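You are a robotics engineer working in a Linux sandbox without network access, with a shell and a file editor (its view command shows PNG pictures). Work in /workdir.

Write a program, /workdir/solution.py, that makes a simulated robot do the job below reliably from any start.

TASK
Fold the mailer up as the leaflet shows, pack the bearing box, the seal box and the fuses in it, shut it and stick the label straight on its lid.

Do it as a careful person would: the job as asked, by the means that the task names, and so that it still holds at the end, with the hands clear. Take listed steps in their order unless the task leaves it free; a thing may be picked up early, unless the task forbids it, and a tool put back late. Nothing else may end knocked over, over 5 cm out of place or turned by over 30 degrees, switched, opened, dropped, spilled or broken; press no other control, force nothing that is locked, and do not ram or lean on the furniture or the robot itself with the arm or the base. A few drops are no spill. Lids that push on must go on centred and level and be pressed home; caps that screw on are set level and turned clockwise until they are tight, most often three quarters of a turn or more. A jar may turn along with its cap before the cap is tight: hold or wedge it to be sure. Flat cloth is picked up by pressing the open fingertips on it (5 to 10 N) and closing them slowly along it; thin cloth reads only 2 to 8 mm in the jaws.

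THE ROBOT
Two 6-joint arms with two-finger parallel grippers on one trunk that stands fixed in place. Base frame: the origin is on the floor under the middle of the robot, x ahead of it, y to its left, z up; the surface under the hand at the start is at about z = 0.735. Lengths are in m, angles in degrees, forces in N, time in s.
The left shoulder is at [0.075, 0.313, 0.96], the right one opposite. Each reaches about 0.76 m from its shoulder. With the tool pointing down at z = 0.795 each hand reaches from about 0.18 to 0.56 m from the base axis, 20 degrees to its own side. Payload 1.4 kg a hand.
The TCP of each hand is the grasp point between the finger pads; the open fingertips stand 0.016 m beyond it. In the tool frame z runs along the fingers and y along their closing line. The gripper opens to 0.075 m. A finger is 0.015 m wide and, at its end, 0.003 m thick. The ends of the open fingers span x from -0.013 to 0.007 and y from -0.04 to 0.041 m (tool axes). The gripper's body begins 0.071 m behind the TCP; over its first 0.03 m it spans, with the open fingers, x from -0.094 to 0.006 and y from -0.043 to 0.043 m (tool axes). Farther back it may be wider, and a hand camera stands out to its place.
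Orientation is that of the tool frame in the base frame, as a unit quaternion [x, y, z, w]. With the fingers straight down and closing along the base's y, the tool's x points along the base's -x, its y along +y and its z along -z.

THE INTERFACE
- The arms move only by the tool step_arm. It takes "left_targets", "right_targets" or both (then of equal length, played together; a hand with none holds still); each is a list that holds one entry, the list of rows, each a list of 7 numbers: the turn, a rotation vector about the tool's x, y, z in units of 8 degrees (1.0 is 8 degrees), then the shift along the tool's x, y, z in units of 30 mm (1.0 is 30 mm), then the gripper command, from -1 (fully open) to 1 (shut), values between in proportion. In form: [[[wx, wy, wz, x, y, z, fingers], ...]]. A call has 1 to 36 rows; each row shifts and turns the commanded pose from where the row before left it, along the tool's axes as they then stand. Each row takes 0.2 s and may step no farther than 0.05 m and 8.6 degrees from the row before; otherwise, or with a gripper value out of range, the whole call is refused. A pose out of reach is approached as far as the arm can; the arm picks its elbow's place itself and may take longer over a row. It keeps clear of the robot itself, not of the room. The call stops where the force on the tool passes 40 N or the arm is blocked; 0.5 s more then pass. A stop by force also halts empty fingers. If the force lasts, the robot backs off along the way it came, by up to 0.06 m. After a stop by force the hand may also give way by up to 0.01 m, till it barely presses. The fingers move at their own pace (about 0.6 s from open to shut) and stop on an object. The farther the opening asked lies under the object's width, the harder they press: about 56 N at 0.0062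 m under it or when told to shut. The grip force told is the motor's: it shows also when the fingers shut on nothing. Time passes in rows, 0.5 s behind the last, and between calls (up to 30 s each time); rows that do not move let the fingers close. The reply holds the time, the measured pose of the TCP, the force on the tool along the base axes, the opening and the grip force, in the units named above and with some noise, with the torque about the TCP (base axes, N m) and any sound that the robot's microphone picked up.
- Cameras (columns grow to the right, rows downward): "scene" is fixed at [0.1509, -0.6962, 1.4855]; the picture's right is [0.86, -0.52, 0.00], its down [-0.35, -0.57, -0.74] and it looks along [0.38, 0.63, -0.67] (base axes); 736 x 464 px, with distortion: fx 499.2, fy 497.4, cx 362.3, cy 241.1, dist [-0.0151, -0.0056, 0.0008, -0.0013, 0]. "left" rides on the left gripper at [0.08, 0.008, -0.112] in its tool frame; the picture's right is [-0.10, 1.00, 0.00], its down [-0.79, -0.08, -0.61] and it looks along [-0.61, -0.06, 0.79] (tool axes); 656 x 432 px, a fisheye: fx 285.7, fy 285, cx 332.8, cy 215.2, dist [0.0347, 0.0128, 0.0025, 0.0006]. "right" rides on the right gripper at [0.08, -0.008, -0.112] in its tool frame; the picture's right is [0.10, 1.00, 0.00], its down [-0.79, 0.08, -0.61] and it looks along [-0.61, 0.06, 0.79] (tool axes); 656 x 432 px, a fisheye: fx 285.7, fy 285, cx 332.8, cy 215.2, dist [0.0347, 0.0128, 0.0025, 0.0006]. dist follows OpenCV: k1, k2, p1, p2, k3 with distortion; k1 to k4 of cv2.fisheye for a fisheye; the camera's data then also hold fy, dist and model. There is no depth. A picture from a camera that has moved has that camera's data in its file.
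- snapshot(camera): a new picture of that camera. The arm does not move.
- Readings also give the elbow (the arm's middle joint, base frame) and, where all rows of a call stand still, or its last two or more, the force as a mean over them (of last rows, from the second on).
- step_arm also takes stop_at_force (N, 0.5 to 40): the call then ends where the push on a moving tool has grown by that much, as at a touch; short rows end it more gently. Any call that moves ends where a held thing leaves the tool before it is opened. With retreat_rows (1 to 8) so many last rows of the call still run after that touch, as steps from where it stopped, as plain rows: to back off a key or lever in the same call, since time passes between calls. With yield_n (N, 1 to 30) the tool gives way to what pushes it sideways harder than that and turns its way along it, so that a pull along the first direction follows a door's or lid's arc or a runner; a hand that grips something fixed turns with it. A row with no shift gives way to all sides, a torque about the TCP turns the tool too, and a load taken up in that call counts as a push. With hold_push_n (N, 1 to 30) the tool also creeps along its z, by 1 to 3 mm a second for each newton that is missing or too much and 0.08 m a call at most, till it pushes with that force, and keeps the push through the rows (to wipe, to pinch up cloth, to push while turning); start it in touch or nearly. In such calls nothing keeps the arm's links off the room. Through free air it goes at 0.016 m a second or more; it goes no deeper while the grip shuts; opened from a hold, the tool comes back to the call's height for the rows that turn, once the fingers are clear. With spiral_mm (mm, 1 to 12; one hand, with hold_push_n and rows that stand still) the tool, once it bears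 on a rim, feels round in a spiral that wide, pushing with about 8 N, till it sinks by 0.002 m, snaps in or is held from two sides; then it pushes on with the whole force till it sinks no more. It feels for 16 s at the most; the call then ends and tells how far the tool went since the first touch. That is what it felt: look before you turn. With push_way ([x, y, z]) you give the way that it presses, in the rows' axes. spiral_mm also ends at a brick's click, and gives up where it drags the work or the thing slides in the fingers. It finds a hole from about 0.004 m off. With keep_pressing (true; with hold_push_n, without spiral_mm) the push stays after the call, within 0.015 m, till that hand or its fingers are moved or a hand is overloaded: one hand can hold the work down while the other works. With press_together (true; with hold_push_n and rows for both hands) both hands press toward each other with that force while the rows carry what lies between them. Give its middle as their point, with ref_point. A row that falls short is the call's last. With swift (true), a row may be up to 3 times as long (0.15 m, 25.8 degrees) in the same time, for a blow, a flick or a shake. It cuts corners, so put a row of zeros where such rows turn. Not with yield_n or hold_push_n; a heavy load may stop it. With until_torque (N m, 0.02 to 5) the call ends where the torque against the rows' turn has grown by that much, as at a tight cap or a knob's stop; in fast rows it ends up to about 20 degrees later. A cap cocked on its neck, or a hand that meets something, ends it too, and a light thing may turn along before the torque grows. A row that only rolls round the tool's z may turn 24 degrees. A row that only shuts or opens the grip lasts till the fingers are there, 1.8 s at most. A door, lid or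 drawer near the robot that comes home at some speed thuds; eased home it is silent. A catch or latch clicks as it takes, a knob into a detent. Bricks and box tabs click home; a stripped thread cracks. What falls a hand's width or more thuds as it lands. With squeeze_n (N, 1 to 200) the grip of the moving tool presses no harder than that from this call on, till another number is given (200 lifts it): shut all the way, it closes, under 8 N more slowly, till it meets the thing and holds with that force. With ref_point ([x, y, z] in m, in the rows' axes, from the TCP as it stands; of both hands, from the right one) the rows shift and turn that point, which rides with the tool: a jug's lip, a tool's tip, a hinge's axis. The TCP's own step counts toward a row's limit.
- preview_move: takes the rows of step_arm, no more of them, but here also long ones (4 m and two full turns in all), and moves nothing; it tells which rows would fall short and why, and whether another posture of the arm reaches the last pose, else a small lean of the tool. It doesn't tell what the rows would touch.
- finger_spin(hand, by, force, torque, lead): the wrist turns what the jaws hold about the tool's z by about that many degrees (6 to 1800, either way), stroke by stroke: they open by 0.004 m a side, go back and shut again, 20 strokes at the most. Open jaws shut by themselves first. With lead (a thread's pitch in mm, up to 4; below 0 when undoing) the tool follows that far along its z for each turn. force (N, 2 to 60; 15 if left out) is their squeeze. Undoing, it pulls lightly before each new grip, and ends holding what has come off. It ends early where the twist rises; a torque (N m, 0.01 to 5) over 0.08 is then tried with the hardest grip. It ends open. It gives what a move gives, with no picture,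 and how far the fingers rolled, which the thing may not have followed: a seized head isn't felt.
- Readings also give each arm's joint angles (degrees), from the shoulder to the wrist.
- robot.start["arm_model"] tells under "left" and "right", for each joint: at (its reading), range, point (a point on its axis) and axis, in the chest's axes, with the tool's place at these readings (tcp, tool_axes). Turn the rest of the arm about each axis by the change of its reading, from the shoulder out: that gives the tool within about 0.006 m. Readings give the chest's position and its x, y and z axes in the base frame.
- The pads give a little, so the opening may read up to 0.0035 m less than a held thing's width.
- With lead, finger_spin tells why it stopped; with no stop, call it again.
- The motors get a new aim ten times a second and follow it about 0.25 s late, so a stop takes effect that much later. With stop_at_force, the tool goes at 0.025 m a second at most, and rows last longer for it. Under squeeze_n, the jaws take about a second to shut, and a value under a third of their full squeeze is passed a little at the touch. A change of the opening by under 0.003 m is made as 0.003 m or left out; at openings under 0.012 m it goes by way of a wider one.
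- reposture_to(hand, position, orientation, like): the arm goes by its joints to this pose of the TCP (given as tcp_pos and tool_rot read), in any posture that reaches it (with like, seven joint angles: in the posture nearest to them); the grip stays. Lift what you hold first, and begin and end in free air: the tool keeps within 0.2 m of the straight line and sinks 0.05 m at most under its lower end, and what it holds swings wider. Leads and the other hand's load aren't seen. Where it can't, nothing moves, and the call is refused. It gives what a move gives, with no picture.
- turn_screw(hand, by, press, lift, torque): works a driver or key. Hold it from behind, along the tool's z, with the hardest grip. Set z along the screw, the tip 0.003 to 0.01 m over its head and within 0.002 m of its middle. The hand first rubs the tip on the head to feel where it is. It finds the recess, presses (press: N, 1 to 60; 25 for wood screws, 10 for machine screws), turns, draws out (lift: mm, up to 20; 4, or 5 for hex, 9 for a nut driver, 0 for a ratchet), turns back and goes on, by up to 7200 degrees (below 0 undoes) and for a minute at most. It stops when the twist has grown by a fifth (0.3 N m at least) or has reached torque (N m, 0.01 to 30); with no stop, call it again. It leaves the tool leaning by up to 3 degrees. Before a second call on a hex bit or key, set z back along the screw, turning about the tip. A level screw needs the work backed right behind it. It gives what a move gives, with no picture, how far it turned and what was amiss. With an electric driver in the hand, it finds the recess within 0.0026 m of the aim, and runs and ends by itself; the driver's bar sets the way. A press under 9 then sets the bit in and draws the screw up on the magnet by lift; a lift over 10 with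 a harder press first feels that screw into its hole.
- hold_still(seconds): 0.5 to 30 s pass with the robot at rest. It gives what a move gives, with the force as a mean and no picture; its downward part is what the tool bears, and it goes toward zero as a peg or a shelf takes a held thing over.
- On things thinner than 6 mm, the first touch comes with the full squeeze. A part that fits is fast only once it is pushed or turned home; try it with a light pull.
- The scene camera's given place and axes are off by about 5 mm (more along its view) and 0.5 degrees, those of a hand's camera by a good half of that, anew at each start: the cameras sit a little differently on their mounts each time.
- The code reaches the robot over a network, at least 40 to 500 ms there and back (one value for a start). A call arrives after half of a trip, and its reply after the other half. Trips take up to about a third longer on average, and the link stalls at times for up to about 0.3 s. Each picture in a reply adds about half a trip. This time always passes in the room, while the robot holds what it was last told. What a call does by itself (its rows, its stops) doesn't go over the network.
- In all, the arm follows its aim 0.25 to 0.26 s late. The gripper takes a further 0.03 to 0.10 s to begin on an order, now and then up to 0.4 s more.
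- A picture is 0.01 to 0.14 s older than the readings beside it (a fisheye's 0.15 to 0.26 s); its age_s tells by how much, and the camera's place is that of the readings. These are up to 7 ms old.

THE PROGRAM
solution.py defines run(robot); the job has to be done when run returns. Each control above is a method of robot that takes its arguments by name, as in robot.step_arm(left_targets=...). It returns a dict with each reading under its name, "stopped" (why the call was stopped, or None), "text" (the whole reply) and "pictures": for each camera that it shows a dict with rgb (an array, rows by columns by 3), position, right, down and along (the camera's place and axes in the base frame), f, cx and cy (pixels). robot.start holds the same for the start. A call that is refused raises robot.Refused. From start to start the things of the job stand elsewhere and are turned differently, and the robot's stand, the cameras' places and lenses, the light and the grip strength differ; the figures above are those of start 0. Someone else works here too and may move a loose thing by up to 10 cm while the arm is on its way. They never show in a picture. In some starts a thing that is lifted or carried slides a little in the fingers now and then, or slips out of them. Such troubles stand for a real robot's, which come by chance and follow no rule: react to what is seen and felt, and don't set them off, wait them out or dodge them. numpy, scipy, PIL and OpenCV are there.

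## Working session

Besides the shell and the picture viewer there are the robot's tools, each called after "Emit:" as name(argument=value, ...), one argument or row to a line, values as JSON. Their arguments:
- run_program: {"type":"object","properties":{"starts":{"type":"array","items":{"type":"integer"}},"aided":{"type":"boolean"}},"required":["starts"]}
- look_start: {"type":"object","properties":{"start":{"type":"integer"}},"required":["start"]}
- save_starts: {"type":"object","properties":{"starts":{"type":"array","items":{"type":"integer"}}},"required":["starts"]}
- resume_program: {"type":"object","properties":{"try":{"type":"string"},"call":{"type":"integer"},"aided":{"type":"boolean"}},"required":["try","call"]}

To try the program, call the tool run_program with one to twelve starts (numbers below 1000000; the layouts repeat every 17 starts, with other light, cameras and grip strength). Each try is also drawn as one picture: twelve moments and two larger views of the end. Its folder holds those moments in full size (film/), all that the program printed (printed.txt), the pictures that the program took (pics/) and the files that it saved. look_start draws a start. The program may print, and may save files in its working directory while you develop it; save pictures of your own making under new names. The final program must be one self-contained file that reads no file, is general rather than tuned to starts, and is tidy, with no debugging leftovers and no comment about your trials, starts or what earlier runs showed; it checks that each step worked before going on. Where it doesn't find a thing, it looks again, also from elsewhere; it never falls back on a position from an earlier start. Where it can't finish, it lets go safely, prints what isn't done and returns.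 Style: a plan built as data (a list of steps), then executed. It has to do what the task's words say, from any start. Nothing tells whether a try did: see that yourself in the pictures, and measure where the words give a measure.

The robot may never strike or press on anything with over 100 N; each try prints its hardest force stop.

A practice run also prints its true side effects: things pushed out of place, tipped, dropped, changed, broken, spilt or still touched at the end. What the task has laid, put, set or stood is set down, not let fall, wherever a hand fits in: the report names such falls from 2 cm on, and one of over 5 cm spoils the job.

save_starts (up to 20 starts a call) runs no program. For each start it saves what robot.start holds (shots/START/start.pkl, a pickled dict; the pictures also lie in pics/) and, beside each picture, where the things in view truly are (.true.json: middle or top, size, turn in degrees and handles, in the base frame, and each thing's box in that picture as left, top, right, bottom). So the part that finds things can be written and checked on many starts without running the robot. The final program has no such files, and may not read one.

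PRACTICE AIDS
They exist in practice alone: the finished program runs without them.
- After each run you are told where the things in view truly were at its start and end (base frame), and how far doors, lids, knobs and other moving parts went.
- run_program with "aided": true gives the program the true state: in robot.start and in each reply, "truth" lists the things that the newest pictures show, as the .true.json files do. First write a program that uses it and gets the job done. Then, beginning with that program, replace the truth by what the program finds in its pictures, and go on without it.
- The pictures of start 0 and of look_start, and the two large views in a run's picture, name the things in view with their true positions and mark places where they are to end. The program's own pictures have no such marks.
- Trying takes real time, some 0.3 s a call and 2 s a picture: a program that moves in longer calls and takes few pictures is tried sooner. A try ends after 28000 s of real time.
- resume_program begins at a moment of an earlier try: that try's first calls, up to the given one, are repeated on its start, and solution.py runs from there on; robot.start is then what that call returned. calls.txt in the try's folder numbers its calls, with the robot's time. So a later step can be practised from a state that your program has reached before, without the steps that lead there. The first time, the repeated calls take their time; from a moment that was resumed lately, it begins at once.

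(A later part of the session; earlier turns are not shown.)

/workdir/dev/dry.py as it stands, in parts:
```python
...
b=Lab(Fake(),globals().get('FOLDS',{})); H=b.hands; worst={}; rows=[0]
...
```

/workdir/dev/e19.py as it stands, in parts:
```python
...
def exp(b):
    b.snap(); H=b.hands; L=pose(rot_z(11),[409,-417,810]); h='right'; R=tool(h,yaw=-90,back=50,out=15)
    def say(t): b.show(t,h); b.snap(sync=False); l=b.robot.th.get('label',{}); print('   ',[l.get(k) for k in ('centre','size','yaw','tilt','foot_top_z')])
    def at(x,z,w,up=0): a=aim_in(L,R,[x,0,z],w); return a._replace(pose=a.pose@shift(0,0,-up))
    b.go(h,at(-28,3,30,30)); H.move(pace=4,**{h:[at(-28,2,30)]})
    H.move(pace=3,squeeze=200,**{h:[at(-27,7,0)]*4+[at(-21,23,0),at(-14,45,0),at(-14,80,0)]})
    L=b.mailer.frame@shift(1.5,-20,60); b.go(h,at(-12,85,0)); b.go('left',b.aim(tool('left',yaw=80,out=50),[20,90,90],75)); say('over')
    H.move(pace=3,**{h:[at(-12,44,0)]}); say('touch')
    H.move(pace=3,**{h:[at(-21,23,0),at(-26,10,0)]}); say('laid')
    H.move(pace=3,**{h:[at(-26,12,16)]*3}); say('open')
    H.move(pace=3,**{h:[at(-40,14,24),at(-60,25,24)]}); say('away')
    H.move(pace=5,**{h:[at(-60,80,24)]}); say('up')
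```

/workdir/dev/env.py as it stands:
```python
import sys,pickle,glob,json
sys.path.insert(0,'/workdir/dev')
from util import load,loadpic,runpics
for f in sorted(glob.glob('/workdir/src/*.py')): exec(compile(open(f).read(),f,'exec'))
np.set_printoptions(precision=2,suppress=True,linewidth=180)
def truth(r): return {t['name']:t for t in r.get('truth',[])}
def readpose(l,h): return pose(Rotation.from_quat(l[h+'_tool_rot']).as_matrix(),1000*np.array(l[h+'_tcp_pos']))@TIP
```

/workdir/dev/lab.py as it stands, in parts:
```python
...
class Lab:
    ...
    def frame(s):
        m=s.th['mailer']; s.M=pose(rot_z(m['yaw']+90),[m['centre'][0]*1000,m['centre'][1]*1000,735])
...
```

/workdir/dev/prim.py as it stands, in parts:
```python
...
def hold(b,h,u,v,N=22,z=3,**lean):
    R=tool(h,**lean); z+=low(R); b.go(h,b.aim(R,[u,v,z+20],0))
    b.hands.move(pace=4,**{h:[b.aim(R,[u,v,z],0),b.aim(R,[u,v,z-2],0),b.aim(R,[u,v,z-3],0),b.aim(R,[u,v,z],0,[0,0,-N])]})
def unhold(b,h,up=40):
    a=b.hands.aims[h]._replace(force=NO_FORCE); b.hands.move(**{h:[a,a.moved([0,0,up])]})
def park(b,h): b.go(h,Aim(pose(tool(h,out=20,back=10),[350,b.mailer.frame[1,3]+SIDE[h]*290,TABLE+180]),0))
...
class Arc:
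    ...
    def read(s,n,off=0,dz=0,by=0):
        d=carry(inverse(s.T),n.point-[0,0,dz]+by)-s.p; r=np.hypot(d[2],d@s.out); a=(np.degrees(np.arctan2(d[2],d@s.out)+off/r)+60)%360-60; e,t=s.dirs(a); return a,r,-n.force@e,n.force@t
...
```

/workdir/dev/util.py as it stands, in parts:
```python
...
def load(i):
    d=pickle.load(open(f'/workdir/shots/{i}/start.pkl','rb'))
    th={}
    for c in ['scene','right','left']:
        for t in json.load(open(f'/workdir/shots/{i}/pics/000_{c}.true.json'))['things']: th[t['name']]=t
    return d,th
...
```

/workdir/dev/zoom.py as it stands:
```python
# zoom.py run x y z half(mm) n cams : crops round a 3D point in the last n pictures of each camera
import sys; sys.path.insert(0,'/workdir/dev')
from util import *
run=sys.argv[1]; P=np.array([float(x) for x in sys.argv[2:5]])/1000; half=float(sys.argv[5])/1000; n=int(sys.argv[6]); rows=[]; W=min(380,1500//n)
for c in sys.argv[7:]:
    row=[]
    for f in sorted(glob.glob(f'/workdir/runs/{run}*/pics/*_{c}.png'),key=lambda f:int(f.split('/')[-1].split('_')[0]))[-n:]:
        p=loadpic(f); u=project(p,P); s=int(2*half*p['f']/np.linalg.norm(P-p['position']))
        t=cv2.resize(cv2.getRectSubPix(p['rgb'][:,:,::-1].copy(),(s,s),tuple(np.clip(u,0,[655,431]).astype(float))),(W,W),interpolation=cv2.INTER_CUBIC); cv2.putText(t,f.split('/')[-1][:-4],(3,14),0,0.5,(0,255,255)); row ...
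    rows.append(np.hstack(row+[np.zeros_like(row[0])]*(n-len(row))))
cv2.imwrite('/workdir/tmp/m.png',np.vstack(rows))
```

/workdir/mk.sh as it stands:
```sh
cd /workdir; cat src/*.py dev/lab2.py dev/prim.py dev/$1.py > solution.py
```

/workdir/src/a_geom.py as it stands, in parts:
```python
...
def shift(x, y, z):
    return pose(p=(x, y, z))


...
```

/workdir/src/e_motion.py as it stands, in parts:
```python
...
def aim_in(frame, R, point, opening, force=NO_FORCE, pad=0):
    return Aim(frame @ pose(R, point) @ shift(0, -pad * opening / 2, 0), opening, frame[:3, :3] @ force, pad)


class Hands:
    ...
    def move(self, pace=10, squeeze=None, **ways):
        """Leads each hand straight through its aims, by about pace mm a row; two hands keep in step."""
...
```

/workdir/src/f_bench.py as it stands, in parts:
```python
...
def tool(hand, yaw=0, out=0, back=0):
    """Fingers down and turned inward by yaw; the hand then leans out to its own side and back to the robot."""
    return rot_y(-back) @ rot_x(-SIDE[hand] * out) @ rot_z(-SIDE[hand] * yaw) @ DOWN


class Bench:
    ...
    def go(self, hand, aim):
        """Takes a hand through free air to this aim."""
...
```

Emit:
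resume_program(
  try="048_start0",
  call=287,
  aided=true,
)

```text
start 0: the program ran to its end; ended at 743 s after 31 calls; force stops 0; side effects: pk label is still touched; picture: runs/053_start0/film.png
truly, at the start (base frame, m): mailer middle [0.364, -0.08, 0.736], turned -92.0 degrees; bearing box middle [0.63, 0.273, 0.753], turned 65.0 degrees; mailer inside top [0.368, -0.08, 0.738], turned -92.0 degrees; seal box middle [0.562, 0.324, 0.758], turned 54.0 degrees; fuses middle [0.493, 0.375, 0.755], turned 64.0 degrees; label middle [0.409, -0.417, 0.81], turned -79.0 degrees; mailer front wall middle [0.279, -0.077, 0.736], turned to 0.0 degrees (shut 90.0, open 0.0); mailer right front ear middle [0.276, -0.192, 0.736], turned to -0.0 degrees (shut 90.0, open 0.0); mailer right outer wall middle [0.36, -0.202, 0.736], turned to -0.0 degrees (shut 90.0, open 0.0); mailer right wall top middle [0.358, -0.235, 0.736], turned to 0.0 degrees (shut 90.0, open 0.0); mailer back wall middle [0.449, -0.083, 0.736], turned to -0.0 degrees (shut 90.0, open 0.0); mailer right inner wall middle [0.357, -0.267, 0.736], turned to 0.0 degrees (shut 90.0, open 0.0); mailer right back ear middle [0.444, -0.198, 0.736], turned to 0.0 degrees (shut 90.0, open 0.0); mailer left front ear middle [0.283, 0.038, 0.736], turned to -0.0 degrees (shut 90.0, open 0.0); mailer left outer wall middle [0.368, 0.042, 0.736], turned to -0.0 degrees (shut 90.0, open 0.0); mailer left wall top middle [0.369, 0.075, 0.736], turned to 0.0 degrees (shut 90.0, open 0.0)
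truly, at the end (base frame, m): mailer middle [0.34, -0.083, 0.757], turned -105.0 degrees; bearing box middle [0.63, 0.273, 0.753], turned 65.0 degrees; seal box middle [0.562, 0.324, 0.758], turned 54.0 degrees; label middle [0.349, -0.1, 0.848], turned -105.0 degrees; mailer lid middle [0.328, -0.076, 0.812], turned to 91.3 degrees (shut 90.0, open 0.0); mailer left wall top middle [0.351, 0.012, 0.807], turned to 81.0 degrees (shut 90.0, open 0.0); mailer left outer wall middle [0.358, 0.011, 0.778], turned to 89.6 degrees (shut 90.0, open 0.0); mailer left inner wall middle [0.356, 0.004, 0.78], turned to 98.2 degrees (shut 90.0, open 0.0); mailer left lid wing middle [0.354, -0.001, 0.785], turned to 93.4 degrees (shut 90.0, open 0.0); mailer right wall top middle [0.304, -0.162, 0.821], turned to 80.7 degrees (shut 90.0, open 0.0); mailer back wall middle [0.386, -0.092, 0.799], turned to 91.0 degrees (shut 90.0, open 0.0); mailer right inner wall middle [0.311, -0.162, 0.794], turned to 98.5 degrees (shut 90.0, open 0.0); mailer left front ear middle [0.327, 0.015, 0.77], turned to 89.5 degrees (shut 90.0, open 0.0); mailer right outer wall middle [0.309, -0.169, 0.793], turned to 89.6 degrees (shut 90.0, open 0.0); mailer tuck flap middle [0.283, -0.067, 0.772], turned to 88.3 degrees (shut 90.0, open 0.0); mailer front wall middle [0.28, -0.066, 0.772], turned to 89.4 degrees (shut 90.0, open 0.0)
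truly, parts that move: mailer front wall turns from 90 (shut) to 0 (open) degrees: 0 at the start, 0 to 89.4 on the way, 89.4 at the end; mailer right front ear turns from 90 (shut) to 0 (open) degrees: -0 at the start, -0 to -0 on the way, -0 at the end; mailer right outer wall turns from 90 (shut) to 0 (open) degrees: -0 at the start, -0 to 89.6 on the way, 89.6 at the end; mailer right wall top turns from 90 (shut) to 0 (open) degrees: 0 at the start, 0 to 80.7 on the way, 80.7 at the end; mailer back wall turns from 90 (shut) to 0 (open) degrees: -0 at the start, -0 to 91 on the way, 91 at the end; mailer right inner wall turns from 90 (shut) to 0 (open) degrees: 0 at the start, 0 to 98.6 on the way, 98.5 at the end; mailer right back ear turns from 90 (shut) to 0 (open) degrees: 0 at the start, 0 to 0 on the way, 0 at the end; mailer left front ear turns from 90 (shut) to 0 (open) degrees: -0 at the start, -0 to 89.5 on the way, 89.5 at the end
[3] snap bw=91 fw=89 liw=98 low=90 lwt=81 l=91 riw=99 rlw=95 row=90 rwt=81 tf=88
[8] over r[-10 -19 153] d[0 1 8] F[4.2 2.6 -3.1]
[11] snap lfe=90 llw=93
    [[0.41, -0.088, 0.866], [0.06, 0.08, 0.0], -88.0, 44, [0.838, 0.893]]
[12] touch r[-10 -19 107] d[0 1 3] F[-1.2 -0.8 2.1]
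[15] snap 
    [[0.41, -0.089, 0.822], [0.06, 0.08, 0.0], -88.0, 42, [0.795, 0.849]]
[16] laid r[-22 -20 73] d[2 0 3] F[-1.2 -0.7 1.9]
[19] snap 
    [[0.405, -0.09, 0.805], [0.06, 0.08, 0.0], -88.0, 2, [0.796, 0.815]]
[20] open r[-23 -20 74] d[1 0 2] F[-1. -0.6 1.5] M[-2 -1 1] -1 t0
[23] snap  M[-2  0  1] -1 t0
    [[0.401, -0.091, 0.803], [0.06, 0.08, 0.0], -89.0, 12, [0.796, 0.81]]
[24] away r[-55 -20 88] d[3 0 3] F[-1.8 -1.3 2.2] w22.3 M[-37 -5 1] -8 t0
[27] snap  M[-37  -5   1] -8 t0
    [[0.367, -0.097, 0.809], [0.06, 0.08, 0.0], -96.0, 25, [0.796, 0.823]]
[28] up r[-57 -22 140] d[2 -2 0] F[-2.3 -1.5 2.8] w22.3 M[-58 -12 23] -17 t15
[31] snap  M[-58 -12  22] -17 t15
    [[0.349, -0.1, 0.848], [0.06, 0.08, 0.0], -105.0, 84, [0.819, 0.877]]
```

```bash
cd /workdir && python3 dev/zoom.py 053 390 -89 815 75 6 scene left right
```

```text
(no output)
```

View /workdir/tmp/m.png

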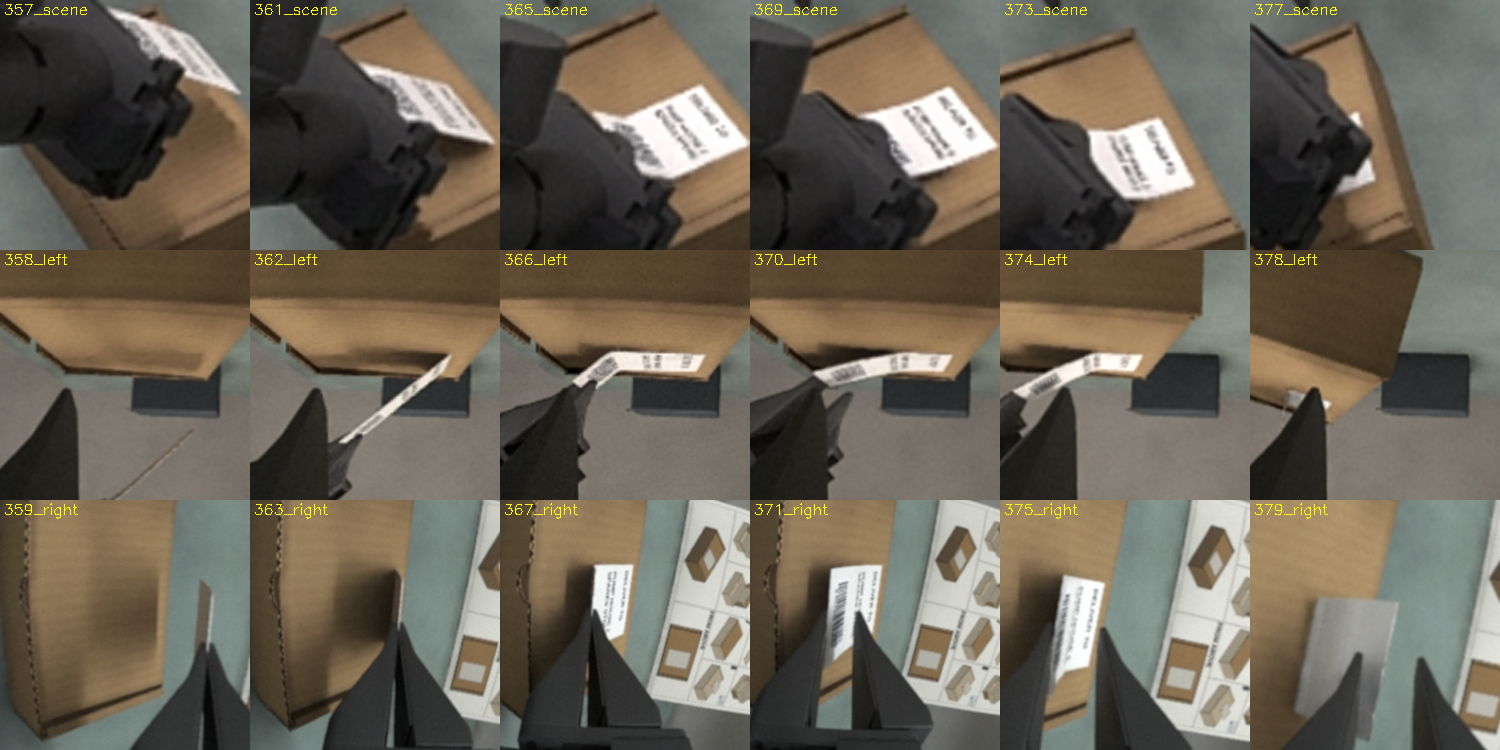

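```bash
cd /workdir && python3 - <<'EOF'
s=open('dev/e19.py').read()
s=s[:s.index("    L=b.mailer.frame@shift")]
s+='''    L=b.mailer.frame@shift(-1,-20,60); b.go(h,at(-12,85,0))
    H.move(pace=3,**{h:[at(-12,44,0),at(-21,23,0),at(-26,10,0)]}); hold(b,'left',12,-20,N=15,z=61,out=45,back=0); say('laid')
    H.move(pace=3,**{h:[at(-26,12,16)]*3}); say('open')
    H.move(pace=3,**{h:[at(-45,12,16)]}); say('away')
    H.move(pace=3,**{h:[at(-75,12,16)]}); say('away')
    H.move(pace=5,**{h:[at(-75,60,24)]}); say('up'); unhold(b,'left'); park(b,'left'); say('free')
    R=tool(h,back=5)
    for x in (-8,-20,-33,5,19,33):
        b.go(h,aim_in(L,R,[x,0,22],26)); H.move(pace=5,**{h:[aim_in(L,R,[x,0,0],26),aim_in(L,R,[x,0,0],26,[0,0,-9]),aim_in(L,R,[x,0,0],26,[0,0,-9]),aim_in(L,R,[x,0,0],26),aim_in(L,R,[x,0,22],26)]})
    park(b,h); say('done')
'''
open('dev/e19.py','w').write(s)
EOF
python3 dev/dry.py e19 | grep -v None; sh mk.sh e19
```

```text
laid r:feeder=4
open 
away r:J6=10
away r:J6=6
up r:J6=6
free r:J6=7
done r:J6=7
time 89.6
```

Emit:
resume_program(
  try="048_start0",
  call=287,
  aided=true,
)

```text
start 0: the program ran to its end; ended at 793 s after 50 calls; force stops 0; side effects: none; picture: runs/054_start0/film.png
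truly, at the start (base frame, m): mailer middle [0.364, -0.08, 0.736], turned -92.0 degrees; bearing box middle [0.63, 0.273, 0.753], turned 65.0 degrees; mailer inside top [0.368, -0.08, 0.738], turned -92.0 degrees; seal box middle [0.562, 0.324, 0.758], turned 54.0 degrees; fuses middle [0.493, 0.375, 0.755], turned 64.0 degrees; label middle [0.409, -0.417, 0.81], turned -79.0 degrees; mailer front wall middle [0.279, -0.077, 0.736], turned to 0.0 degrees (shut 90.0, open 0.0); mailer right front ear middle [0.276, -0.192, 0.736], turned to -0.0 degrees (shut 90.0, open 0.0); mailer right outer wall middle [0.36, -0.202, 0.736], turned to -0.0 degrees (shut 90.0, open 0.0); mailer right wall top middle [0.358, -0.235, 0.736], turned to 0.0 degrees (shut 90.0, open 0.0); mailer back wall middle [0.449, -0.083, 0.736], turned to -0.0 degrees (shut 90.0, open 0.0); mailer right inner wall middle [0.357, -0.267, 0.736], turned to 0.0 degrees (shut 90.0, open 0.0); mailer right back ear middle [0.444, -0.198, 0.736], turned to 0.0 degrees (shut 90.0, open 0.0); mailer left front ear middle [0.283, 0.038, 0.736], turned to -0.0 degrees (shut 90.0, open 0.0); mailer left outer wall middle [0.368, 0.042, 0.736], turned to -0.0 degrees (shut 90.0, open 0.0); mailer left wall top middle [0.369, 0.075, 0.736], turned to 0.0 degrees (shut 90.0, open 0.0)
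truly, at the end (base frame, m): bearing box middle [0.63, 0.273, 0.753], turned 65.0 degrees; seal box middle [0.562, 0.324, 0.758], turned 54.0 degrees; fuses middle [0.493, 0.375, 0.755], turned 64.0 degrees; label middle [0.398, -0.09, 0.794], turned -88.0 degrees; label feeder middle [0.451, -0.409, 0.772], turned -79.0 degrees; mailer left wall top middle [0.392, 0.021, 0.795], turned to 81.1 degrees (shut 90.0, open 0.0); mailer right wall top middle [0.397, -0.159, 0.795], turned to 80.7 degrees (shut 90.0, open 0.0); mailer left outer wall middle [0.392, 0.024, 0.766], turned to 89.6 degrees (shut 90.0, open 0.0); mailer right outer wall middle [0.397, -0.163, 0.766], turned to 89.6 degrees (shut 90.0, open 0.0); mailer left inner wall middle [0.392, 0.017, 0.767], turned to 98.1 degrees (shut 90.0, open 0.0); mailer right inner wall middle [0.397, -0.156, 0.767], turned to 98.5 degrees (shut 90.0, open 0.0); mailer right lid wing middle [0.397, -0.149, 0.771], turned to 95.3 degrees (shut 90.0, open 0.0); spares board middle [0.562, 0.324, 0.739], turned 61.0 degrees; mailer lid middle [0.395, -0.069, 0.792], turned to 91.3 degrees (shut 90.0, open 0.0); mailer front wall middle [0.338, -0.071, 0.765], turned to 89.3 degrees (shut 90.0, open 0.0)
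truly, parts that move: mailer front wall turns from 90 (shut) to 0 (open) degrees: 0 at the start, 0 to 89.3 on the way, 89.3 at the end; mailer right front ear turns from 90 (shut) to 0 (open) degrees: -0 at the start, -0 to 89.5 on the way, 89.5 at the end; mailer right outer wall turns from 90 (shut) to 0 (open) degrees: -0 at the start, -0 to 89.6 on the way, 89.6 at the end; mailer right wall top turns from 90 (shut) to 0 (open) degrees: 0 at the start, 0 to 80.7 on the way, 80.7 at the end; mailer back wall turns from 90 (shut) to 0 (open) degrees: -0 at the start, -0 to 91.1 on the way, 91.1 at the end; mailer right inner wall turns from 90 (shut) to 0 (open) degrees: 0 at the start, 0 to 98.6 on the way, 98.5 at the end; mailer right back ear turns from 90 (shut) to 0 (open) degrees: 0 at the start, 0 to 0 on the way, 0 at the end; mailer left front ear turns from 90 (shut) to 0 (open) degrees: -0 at the start, -0 to 89.5 on the way, 89.5 at the end
[3] snap bw=91 fw=89 liw=98 low=90 lwt=81 l=91 riw=99 rlw=95 row=90 rwt=81 tf=88
[10] laid r[-25 -20 74] d[2 0 4] F[-1.6 -1. 2.7]
[13] snap llw=93 M[-2  0  1] 0 t0
    [[0.402, -0.09, 0.805], [0.06, 0.08, 0.0], -88.0, 8, [0.794, 0.816]]
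[14] open r[-27 -21 73] d[0 -1 1] F[0.2 0.1 0.4] M[-3 0 1] 0 t0
[17] snap  M[-3  0  1] 0 t0
    [[0.399, -0.09, 0.801], [0.06, 0.08, 0.0], -88.0, 3, [0.794, 0.808]]
[18] away r[-44 -19 77] d[2 1 5] F[-2.5 -1.8 3.8] M[-3 0 1] 0 t0
[21] snap  M[-3  0  1] 0 t0
    [[0.398, -0.09, 0.796], [0.06, 0.08, 0.0], -88.0, 3, [0.794, 0.797]]
[22] away r[-72 -20 78] d[4 0 6] F[-1.7 -1.2 2.7] M[-3 0 1] 0 t0
[25] snap rfe=90 M[-3  0  1] 0 t0
    [[0.398, -0.09, 0.796], [0.06, 0.08, 0.0], -88.0, 3, [0.794, 0.797]]
[26] up r[-71 -21 126] d[5 -1 6] F[-4.1 -2.9 4.7] M[-3 0 1] 0 t0
[29] snap  M[-3  0  1] 0 t0
    [[0.398, -0.09, 0.796], [0.06, 0.08, 0.0], -88.0, 3, [0.794, 0.797]]
[31] free r[-71 -20 126] d[5 0 6] F[-3.8 -2.8 4.3] lfe=90 M[-3 0 1] 0 t0
[34] snap  M[-3  0  1] 0 t0
    [[0.398, -0.09, 0.794], [0.06, 0.08, 0.0], -88.0, 2, [0.792, 0.796]]
[47] done r[-53 -288 184] d[5 0 4] F[-0.1 0.9 -5. ] M[-3 0 1] 0 t0
[50] snap  M[-3  0  1] 0 t0
    [[0.398, -0.09, 0.794], [0.06, 0.08, 0.0], -88.0, 2, [0.792, 0.796]]
```

```bash
cd /workdir && python3 dev/zoom.py 054 390 -89 805 75 7 scene left right
```

```text
(no output)
```

View /workdir/tmp/m.png

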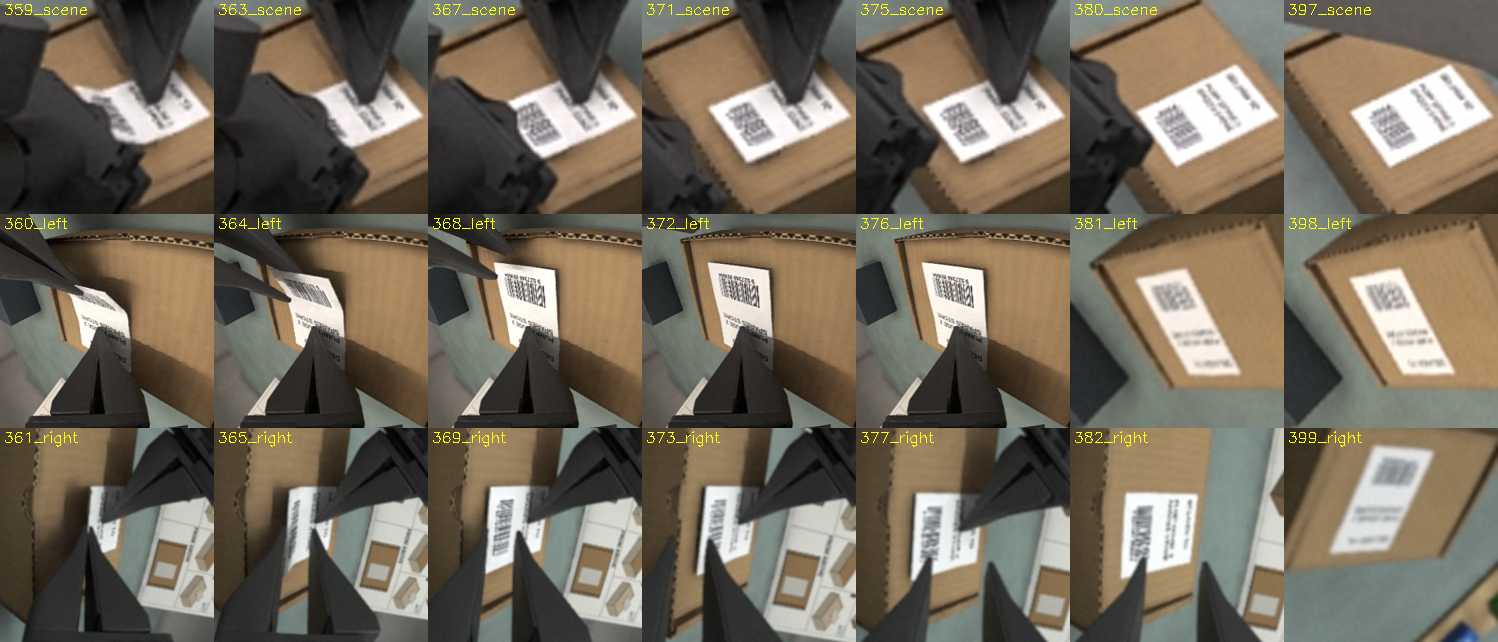

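```bash
cd /workdir
cat dev/fit0.py dev/fit1.py dev/cal2.py dev/cal3.py dev/top2.py; python3 - <<'EOF'
import sys; sys.path.insert(0,'dev')
from util import *
for i in range(17):
    d,th=load(i); print(i,d['left_tcp_pos'],d['right_tcp_pos'],d['right_joint angles'][-1],np.round(d['pictures']['scene']['position'],2),d['chest position'])
print({k:v for k,v in d['pictures']['left'].items() if k!='rgb'})
EOF
```

```text
import sys; sys.path.insert(0,'/workdir/dev')
from util import *; from lib0 import *
from scipy.ndimage import gaussian_filter1d
HALF=[(274,0),(274,58),(272,67),(266,74),(256,77),(224,77),(224,82),(221,83),(200,130),(163,130),(140,116),(124,100),(116,85),(114,90),(111,120),(98,140),(62,140),(59.5,137),None,(57,143),(57,151),(52,158),(50,213),(-50,213),(-52,158),(-57,151),(-57,143),None,(-59.5,137),(-62,140),(-98,140),(-111,120),(-114,90),(-114,10),(-107,7),(-104,0)]
def outline(half,step=4):
    P=[];N=[]
    for a,b in zip(half,half[1:]):
        if a is None or b is None: continue
        a=np.array(a,float);b=np.array(b,float); L=np.linalg.norm(b-a); n=max(1,int(round(L/step))); t=(b-a)/L
        for i in range(n):
            p=a+(b-a)*(i+.5)/n
            for s in (1,-1): P.append([p[0],s*p[1],3]); N.append([t[1],-s*t[0],0])
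    return np.array(P)/1000,np.array(N)
def camT(p): return pose(Rot.from_matrix(np.array([p['right'],p['down'],p['along']]).T).as_matrix(),p['position'])
def withT(p,T): return dict(p,right=T[:3,0],down=T[:3,1],along=T[:3,2],position=T[:3,3])
def samp(im,xy): return cv2.remap(im,xy[...,0].astype(np.float32),xy[...,1].astype(np.float32),cv2.INTER_LINEAR)
def delta(x): return pose(rv(x[:3]),x[3:])
def fit(p,M,P,N):
    T=inv(M)@camT(p); f=p['rgb'].astype(np.float32); 
    g=cv2.GaussianBlur(f,(0,0),0.8); br=(g[...,0]-g[...,1]); rel=br/(g.sum(2)/3+15); lum=g.mean(2)
    for rad in (30,22,14,8,5,3,3):
        pp=withT(p,T); Pz=P.copy(); facing=((T[:3,3]-P)*N).sum(1)>0; Pz[facing,2]=0.0015
        a=project(pp,Pz); t=project(pp,Pz+0.001*np.c_[-N[:,1],N[:,0],N[:,2]])-a; t/=np.linalg.norm(t,axis=1)[:,None]
        n=np.c_[t[:,1],-t[:,0]]; n*=np.sign(((project(pp,Pz+0.001*N)-a)*n).sum(1))[:,None]
        s=np.arange(-rad-4,rad+4.01,0.5); xy=a[:,None]+s[None,:,None]*n[:,None]
        v=sum(samp(rel,xy+k*t[:,None]) for k in (-1,0,1))/3; l=samp(lum,xy)
        d=-gaussian_filter1d(v,1.5,axis=1,order=1)
        ref=np.percentile(l[:,0],75)
        ok=(l[:,16:]>0.5*l[:,:-16])&(l[:,:-16]>0.5*ref)&(v[:,:-16]-v[:,16:]>0.12)
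        j=np.argmax(d[:,8:-8]*ok*(1-0.3*np.abs(s[8:-8])/rad),1); i=np.arange(len(a)); good=ok[i,j]; j=j+8
        den=d[i,j-1]-2*d[i,j]+d[i,j+1]; good&=(d[i,j]>=d[i,j-1])&(d[i,j]>=d[i,j+1])&(den<0)
        off=s[j]+0.25*(d[i,j-1]-d[i,j+1])/np.where(good,den,-1)
        tgt=a+(off[:,None]-0.11)*n
        for it in range(4):
            res=lambda x:((project(withT(p,T@delta(x)),Pz)-tgt)*n).sum(1)[good]
            r=res(np.zeros(6)); J=np.array([(res(np.eye(6)[k]*1e-5)-r)/1e-5 for k in range(6)]).T
            w=1/(1+(r/(rad/5 if it else rad))**2)
            H=J.T@(J*w[:,None]); x=-np.linalg.solve(H+np.diag([1,1,1,1e3*rad**2,1e3*rad**2,1e3*rad**2]),J.T@(w*r)); T=T@delta(x)
    scale=np.linalg.norm(((project(pp,Pz+0.001*N)-a)*n).sum(1)[:,None],axis=1)
    full=np.full(len(P),np.nan); full[good]=-r/scale[good]
    fit.last=(Pz[good],N[good],tgt[good],n[good],r)
    return T,good.sum(),np.median(np.abs(r)),H,full
if __name__=='__main__':
    P,N=outline(HALF); stack=[]
    for s in (0,3,6):
        d,th=load(s); m=th['mailer']; M=pose(rz(m['yaw']+90),[*m['centre'][:2],0.735])
        o=[]
        for cam,f,l,prev,_ in runpics(f'003_start{s}'):
            p=loadpic(f); T,n,e,H,_=fit(p,M,P,N); o.append((n,round(e,2)))
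            if n>150 and e<0.6 and T[2,3]<0.27 and len(stack)<60:
                im=rect(withT(p,T),[0,0],0,0.003,(-0.13,0.29),(-0.23,0.23),0.0004); stack.append(im)
        print(s,' '.join(f'{a}/{b}' for a,b in o))
    st=np.array(stack); print(st.shape)
    med=np.concatenate([np.percentile(st[:,i:i+100],60,axis=0) for i in range(0,st.shape[1],100)]).astype(np.uint8)
    cv2.imwrite('tmp/tex.png',med[:,:,::-1])
from fit0 import *
HALF=[(275,0),(275,55),(273.3,63.5),(268.6,70.3),(261.5,75),(253,76.5),(225,76.5),None,(215.3,85),(201.3,129.8),(163,129.8),(140,115.6),(128,104.8),(120,94),None,(111.7,96),(110.5,115),(97.3,140.5),(63.5,140.5),None,(54,152),(50.6,212),(42,212),None,(17,212),(-17,212),None,(-42,212),(-50.6,212),(-54,152),None,(-63.5,140.5),(-97.3,140.5),(-110.5,115),(-112,91),None,(-114,88),(-114,10.5),(-107,7.7),(-103.5,0)]
if __name__=='__main__':
    P,N=outline(HALF); P[:,0]*=1.0087+0.0025*P[:,0]; P[:,1]*=1.0149-0.006*P[:,0]; data={}; F=[]
    for s in (0,3,6):
        d,th=load(s); m=th['mailer']; M=pose(rz(m['yaw']+90),[*m['centre'][:2],0.735])
        data[s]=[]
        for cam,f,l,prev,sn in runpics(f'003_start{s}'):
            p=loadpic(f); T,n,e,H,full=fit(p,M,P,N); F.append(full)
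            data[s].append(dict(cam=cam,T=T,n=n,e=e,H=H,l=l,prev=prev,C=camT(p),M=M,f=f,obs=fit.last,pic={k:v for k,v in p.items() if k!="rgb"}))
    pickle.dump(data,open('/workdir/tmp/cal.pkl','wb'))
    F=np.nanmedian(F,0)
from fit0 import *
np.set_printoptions(precision=2,suppress=True,linewidth=170)
data=pickle.load(open('/workdir/tmp/cal.pkl','rb'))
exec(open('cal1.py').read().split('for s in data')[0].split("rb'))\n")[1])
# globals: warp(6) flex(6) play(6) dir(6); per start: mailer(3); per arm: off(6) cam(6) base(6); per image: dq(6)
NG=24; items=[]; idx=NG; sig=[0.01,0.01,0.1,0.1,0.001,0.3]+[0.01]*6+[0.003]*12; names=[]
for s in data:
    d,th=load(s); im=idx; idx+=3; sig+=[0.0006,0.0006,0.006]
    for h in ('right','left'):
        k=Kin(d,h); ia=idx; idx+=18; sig+=[0.05]*6+[0.006]*3+[0.003]*3+[float(sys.argv[1])]*6; names.append((s,h,im,ia))
        for x in data[s]:
            if x['cam']!=h or x['e']>0.45 or x['n']<85: continue
            x['q']=np.radians(x['l'][h+'_joint angles'])[Kin.J]; x['dir']=np.sign(x['q']-np.radians(x['prev'][h+'_joint angles'])[Kin.J])
            x['g']=grav(k,x['q']); x['X']=inv(k.fk(x['q']))@x['C']
            items.append((k,x,np.r_[0:NG,im:im+3,ia:ia+18]))
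sig=np.array(sig); p=np.zeros(idx); loc=np.zeros((len(items),6))
def res(k,x,v):
    w,flex,play,dr,m,off,cam,base,dq=np.split(v,[6,12,18,24,27,33,39,45])
    P,N,tgt,n,_=x['obs']; Q=P+N*w[4]; Q[:,0]*=1+w[0]+w[2]*P[:,0]; Q[:,1]*=1+w[1]+w[3]*P[:,0]
    S=pose(np.eye(3),k.pt[0])
    C=S@delta(base)@inv(S)@k.fk(x['q']+off+dq+flex*x['g']+play*np.tanh(x['g']/0.05)+dr*x['dir'])@x['X']@delta(cam)
    T=inv(x['M']@delta([0,0,m[2],m[0],m[1],0]))@C
    return (((project(withT(x['pic'],T),Q)-tgt)*n).sum(1)+w[5])/0.6
for it in range(5):
    H=np.diag(1/sig**2); g=p/sig**2; back=[]; rs=[]
    for j,(k,x,ii) in enumerate(items):
        v=np.r_[p[ii],loc[j]]; r=res(k,x,v); J=np.stack([(res(k,x,v+1e-6*e)-r)/1e-6 for e in np.eye(len(v))],1)
        w=1/(1+(x['obs'][4]/0.6)**2); h=J.T@(J*w[:,None]); b=J.T@(w*r); rs.append(np.median(abs(r))*0.6)
        pr=1/np.radians(0.1)**2
        hl=np.linalg.inv(h[-6:,-6:]+pr*np.eye(6)); bl=b[-6:]+pr*loc[j]; c=h[:-6,-6:]
        H[np.ix_(ii,ii)]+=h[:-6,:-6]-c@hl@c.T; g[ii]+=b[:-6]-c@hl@bl; back.append((hl,bl,c))
    dx=-np.linalg.solve(H,g); p+=dx
    for j,(hl,bl,c) in enumerate(back): loc[j]-=hl@(bl+c.T@dx[items[j][2]])
print(np.median(rs),'local',np.degrees(loc.std(0)))
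print('warp',p[:2]*100,p[2:4],p[4]*1e3,p[5]); print('flex',np.degrees(p[6:12]).round(3),'play',np.degrees(p[12:18]),'dir',np.degrees(p[18:24]))
for s,h,im,ia in names: print(s,h,'m',p[im:im+3]*[1e3,1e3,57.3],'off',np.degrees(p[ia:ia+6]),'cam',np.degrees(p[ia+6:ia+9]),p[ia+9:ia+12]*1e3,'base',np.degrees(p[ia+12:ia+15]),p[ia+15:ia+18]*1e3)
print(list(p[:6]))
from fit0 import *
np.set_printoptions(precision=2,suppress=True,linewidth=200)
data=pickle.load(open('/workdir/tmp/cal.pkl','rb'))
exec(open('cal1.py').read().split('for s in data')[0].split("rb'))\n")[1])
G=dict(off=[0.05]*6,cam=[0.005]*3+[0.002]*3,bt=[0.015]*3,br=[0.01]*3,gear=[0.01]*6,link=[0.004]*6,flex=[0.003]*6,sin=[0.005]*6,cos=[0.005]*6,aff=[0.02]*9)
sl={}; n=0
for k_,v in G.items(): sl[k_]=slice(n,n+len(v)); n+=len(v)
FLEX=np.radians([0,0.04,0.04,0.28,0.28,0.28]); PLAY=np.radians([0,0,0,0.09,0.07,0]); DIR=np.radians([-0.13,-0.02,0,-0.01,-0.02,-0.02])
def cam(k,x,p,dq=0):
    q=x['q']; qc=q-np.radians([20,40,80,50,90,0])
    T,A,P=k.fk(q+dq+p[sl['off']]+(FLEX+p[sl['flex']])*x['g']+PLAY*np.tanh(x['g']/0.05)+DIR*x['dir']+p[sl['gear']]*qc+p[sl['sin']]*np.sin(qc)+p[sl['cos']]*np.cos(qc),True)
    C=T@x['X']@delta(p[sl['cam']]); l=p[sl['link']]
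    C[:3,3]+=l[0]*unit(P[2]-P[1])+l[1]*unit(P[3]-P[2])+l[2]*np.cross(A[3],A[4])+l[3]*A[1]+l[4]*np.cross(A[1],[0,0,1])+l[5]*A[4]
    S=pose(np.eye(3),k.pt[0])
    return S@delta(np.r_[p[sl['br']],p[sl['bt']]])@inv(S)@C
def err(k,x,p,dq=0):
    X=inv(x['M']@x['T'])@cam(k,x,p,dq); return np.r_[rlog(X[:3,:3]),X[:3,3]]
lin=[]
for s in data:
    d,th=load(s)
    for h in ('right','left'):
        k=Kin(d,h); D=[x for x in data[s] if x['cam']==h and x['e']<0.45 and x['n']>=85]
        for x in D:
            x['q']=np.radians(x['l'][h+'_joint angles'])[Kin.J]; x['dir']=np.sign(x['q']-np.radians(x['prev'][h+'_joint angles'])[Kin.J])
            x['g']=grav(k,x['q']); x['X']=inv(k.fk(x['q']))@x['C']
        p=np.zeros(n)
        for it in range(3):
            H=0;g=0;c=0
            for x in D:
                r=err(k,x,p); J=np.stack([(err(k,x,p+1e-6*e)-r)/1e-6 for e in np.eye(n)],1); Q=np.stack([(err(k,x,p,1e-6*e)-r)/1e-6 for e in np.eye(6)],1)
                W=np.linalg.inv(0.36*np.linalg.inv(x['H'])+np.radians(0.05)**2*Q@Q.T); r=r-J@p
                H=H+J.T@W@J; g=g+J.T@W@r; c+=r@W@r
            sig=np.concatenate([np.array(v)*(1 if k_ in ('off','cam','bt','br') else 1e-5) for k_,v in G.items()])
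            p=-np.linalg.solve(H+np.diag(sig**-2.),g)
        lin.append((H,g,c,len(D)*6))
print([l[3] for l in lin])
for extra in [(),('br',),('gear',),('link',),('flex',),('sin','cos'),('aff',),('br','gear'),('br','link'),('br','flex'),tuple(G)]:
    sig=np.concatenate([np.array(v)*(1 if k_ in ('off','cam','bt')+extra else 1e-5) for k_,v in G.items()])
    ps=[-np.linalg.solve(H+np.diag(sig**-2.),g) for H,g,c,_ in lin]
    print(extra,[int(l[2]+l[1]@p) for l,p in zip(lin,ps)])
    if len(extra)==1: e=np.array(ps)[:,sl[extra[0]]]*1e3; print('    mean',e.mean(0),'sd',e.std(0))
exec(open('/workdir/dev/env.py').read())
from util import rect,project
ims=[]
for i in range(17):
    s,th=load(i); res=0.004
    out=None
    for c in ('scene','right','left'):
        p=loadpic(f'/workdir/shots/{i}/pics/000_{c}.png')
        im=rect(p,(0,0),0,.735,(0.05,0.85),(-0.65,0.6),res)
        if out is None: out=im
        else:
            bad=(out.max(2)<70)|(out.min(2)>170); out[bad]=im[bad]
    out=out.copy()
    def px(x,y): return int((0.6-y)/res),int((0.85-x)/res)
    for x in (0.2,0.3,0.4,0.5,.6,.7): cv2.line(out,px(x,0.02),px(x,-0.02),(255,255,0),1)
    for n in ('bearing box','seal box','fuses','label','mailer'):
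        if n in th: cv2.circle(out,px(*th[n]['centre'][:2]),3,(255,0,255),-1)
    cv2.putText(out,str(i),(3,14),0,0.5,(255,255,0),1); ims.append(out)
ims+= [ims[0]*0]*3
cv2.imwrite('/workdir/tmp/m.png',np.vstack([np.hstack(ims[k:k+4]) for k in range(0,20,4)])[:,:,::-1])
0 [0.3036, 0.5521, 0.9529] [0.3089, -0.1268, 0.9806] 30.4 [ 0.15 -0.7   1.49] [-0.0001, 0.0, 0.9601]
1 [0.2677, 0.4564, 0.9911] [0.2957, -0.151, 0.9941] 27.8 [0.31 0.57 1.65] [0.0, 0.0001, 0.9601]
2 [0.3181, 0.1018, 0.9521] [0.3168, -0.2352, 1.0136] 11.9 [ 0.37 -1.03  1.17] [0.0001, 0.0002, 0.9601]
3 [0.332, 0.2167, 0.9807] [0.2724, -0.0486, 0.9513] 44.7 [0.16 1.11 1.58] [0.0, 0.0001, 0.9602]
4 [0.2433, 0.4866, 1.0154] [0.3141, -0.1135, 0.9519] 31.8 [0.06 0.1  2.23] [0.0001, -0.0, 0.9601]
5 [0.3107, 0.5414, 0.9526] [0.2716, -0.4474, 0.975] -29.5 [ 0.23 -0.57  1.64] [-0.0, 0.0002, 0.9599]
6 [0.3138, 0.1162, 0.9514] [0.3092, -0.1257, 1.0034] 30.5 [0.2  0.75 1.42] [-0.0002, -0.0, 0.9598]
7 [0.2025, 0.5134, 1.0257] [0.2723, -0.0138, 0.9515] 47.8 [0.37 0.76 1.55] [0.0001, -0.0001, 0.9602]
8 [0.3113, 0.1258, 0.9857] [0.363, -0.1568, 0.9514] 22.2 [0.16 0.72 1.38] [0.0001, -0.0002, 0.96]
9 [0.3775, 0.446, 0.9508] [0.325, -0.2234, 1.0011] 13.6 [0.14 0.52 1.7 ] [-0.0002, 0.0002, 0.9599]
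10 [0.2583, 0.5886, 0.9522] [0.3259, -0.0778, 0.9513] 35.6 [0.47 0.95 1.47] [-0.0001, 0.0, 0.96]
11 [0.336, 0.5152, 0.9523] [0.361, -0.1602, 0.9516] 21.9 [-0.08 -0.96  1.78] [-0.0, -0.0, 0.9601]
12 [0.2995, 0.1481, 0.9837] [0.2637, -0.0685, 0.9809] 42.8 [0.12 1.08 1.6 ] [-0.0, 0.0, 0.96]
13 [0.3116, 0.1232, 1.0035] [0.3514, -0.1797, 0.951] 19.7 [ 0.28 -0.76  1.59] [0.0, 0.0001, 0.9598]
14 [0.3819, 0.2, 0.9519] [0.2976, -0.153, 0.9894] 27.5 [ 0.09 -0.88  1.39] [-0.0, 0.0001, 0.9601]
15 [0.2571, 0.0899, 1.0028] [0.3015, -0.1432, 1.0176] 28.6 [ 0.22 -0.68  1.61] [0.0002, 0.0, 0.9601]
16 [0.3068, 0.3353, 0.9767] [0.2724, -0.0067, 0.9515] 48.5 [0.32 0.91 1.4 ] [-0.0001, -0.0, 0.9599]
{'position': array([0.2286, 0.343 , 1.0895]), 'right': array([0.1057, 0.9944, 0.0021]), 'down': array([ 0.7977, -0.086 ,  0.5969]), 'along': array([ 0.5937, -0.0614, -0.8023]), 'f': 285.7, 'cx': 332.8, 'cy': 215.2, 'fy': 285.0, 'dist': array([0.0347, 0.0128, 0.0025, 0.0006]), 'model': 'fisheye', 'age_s': 0.179}
```

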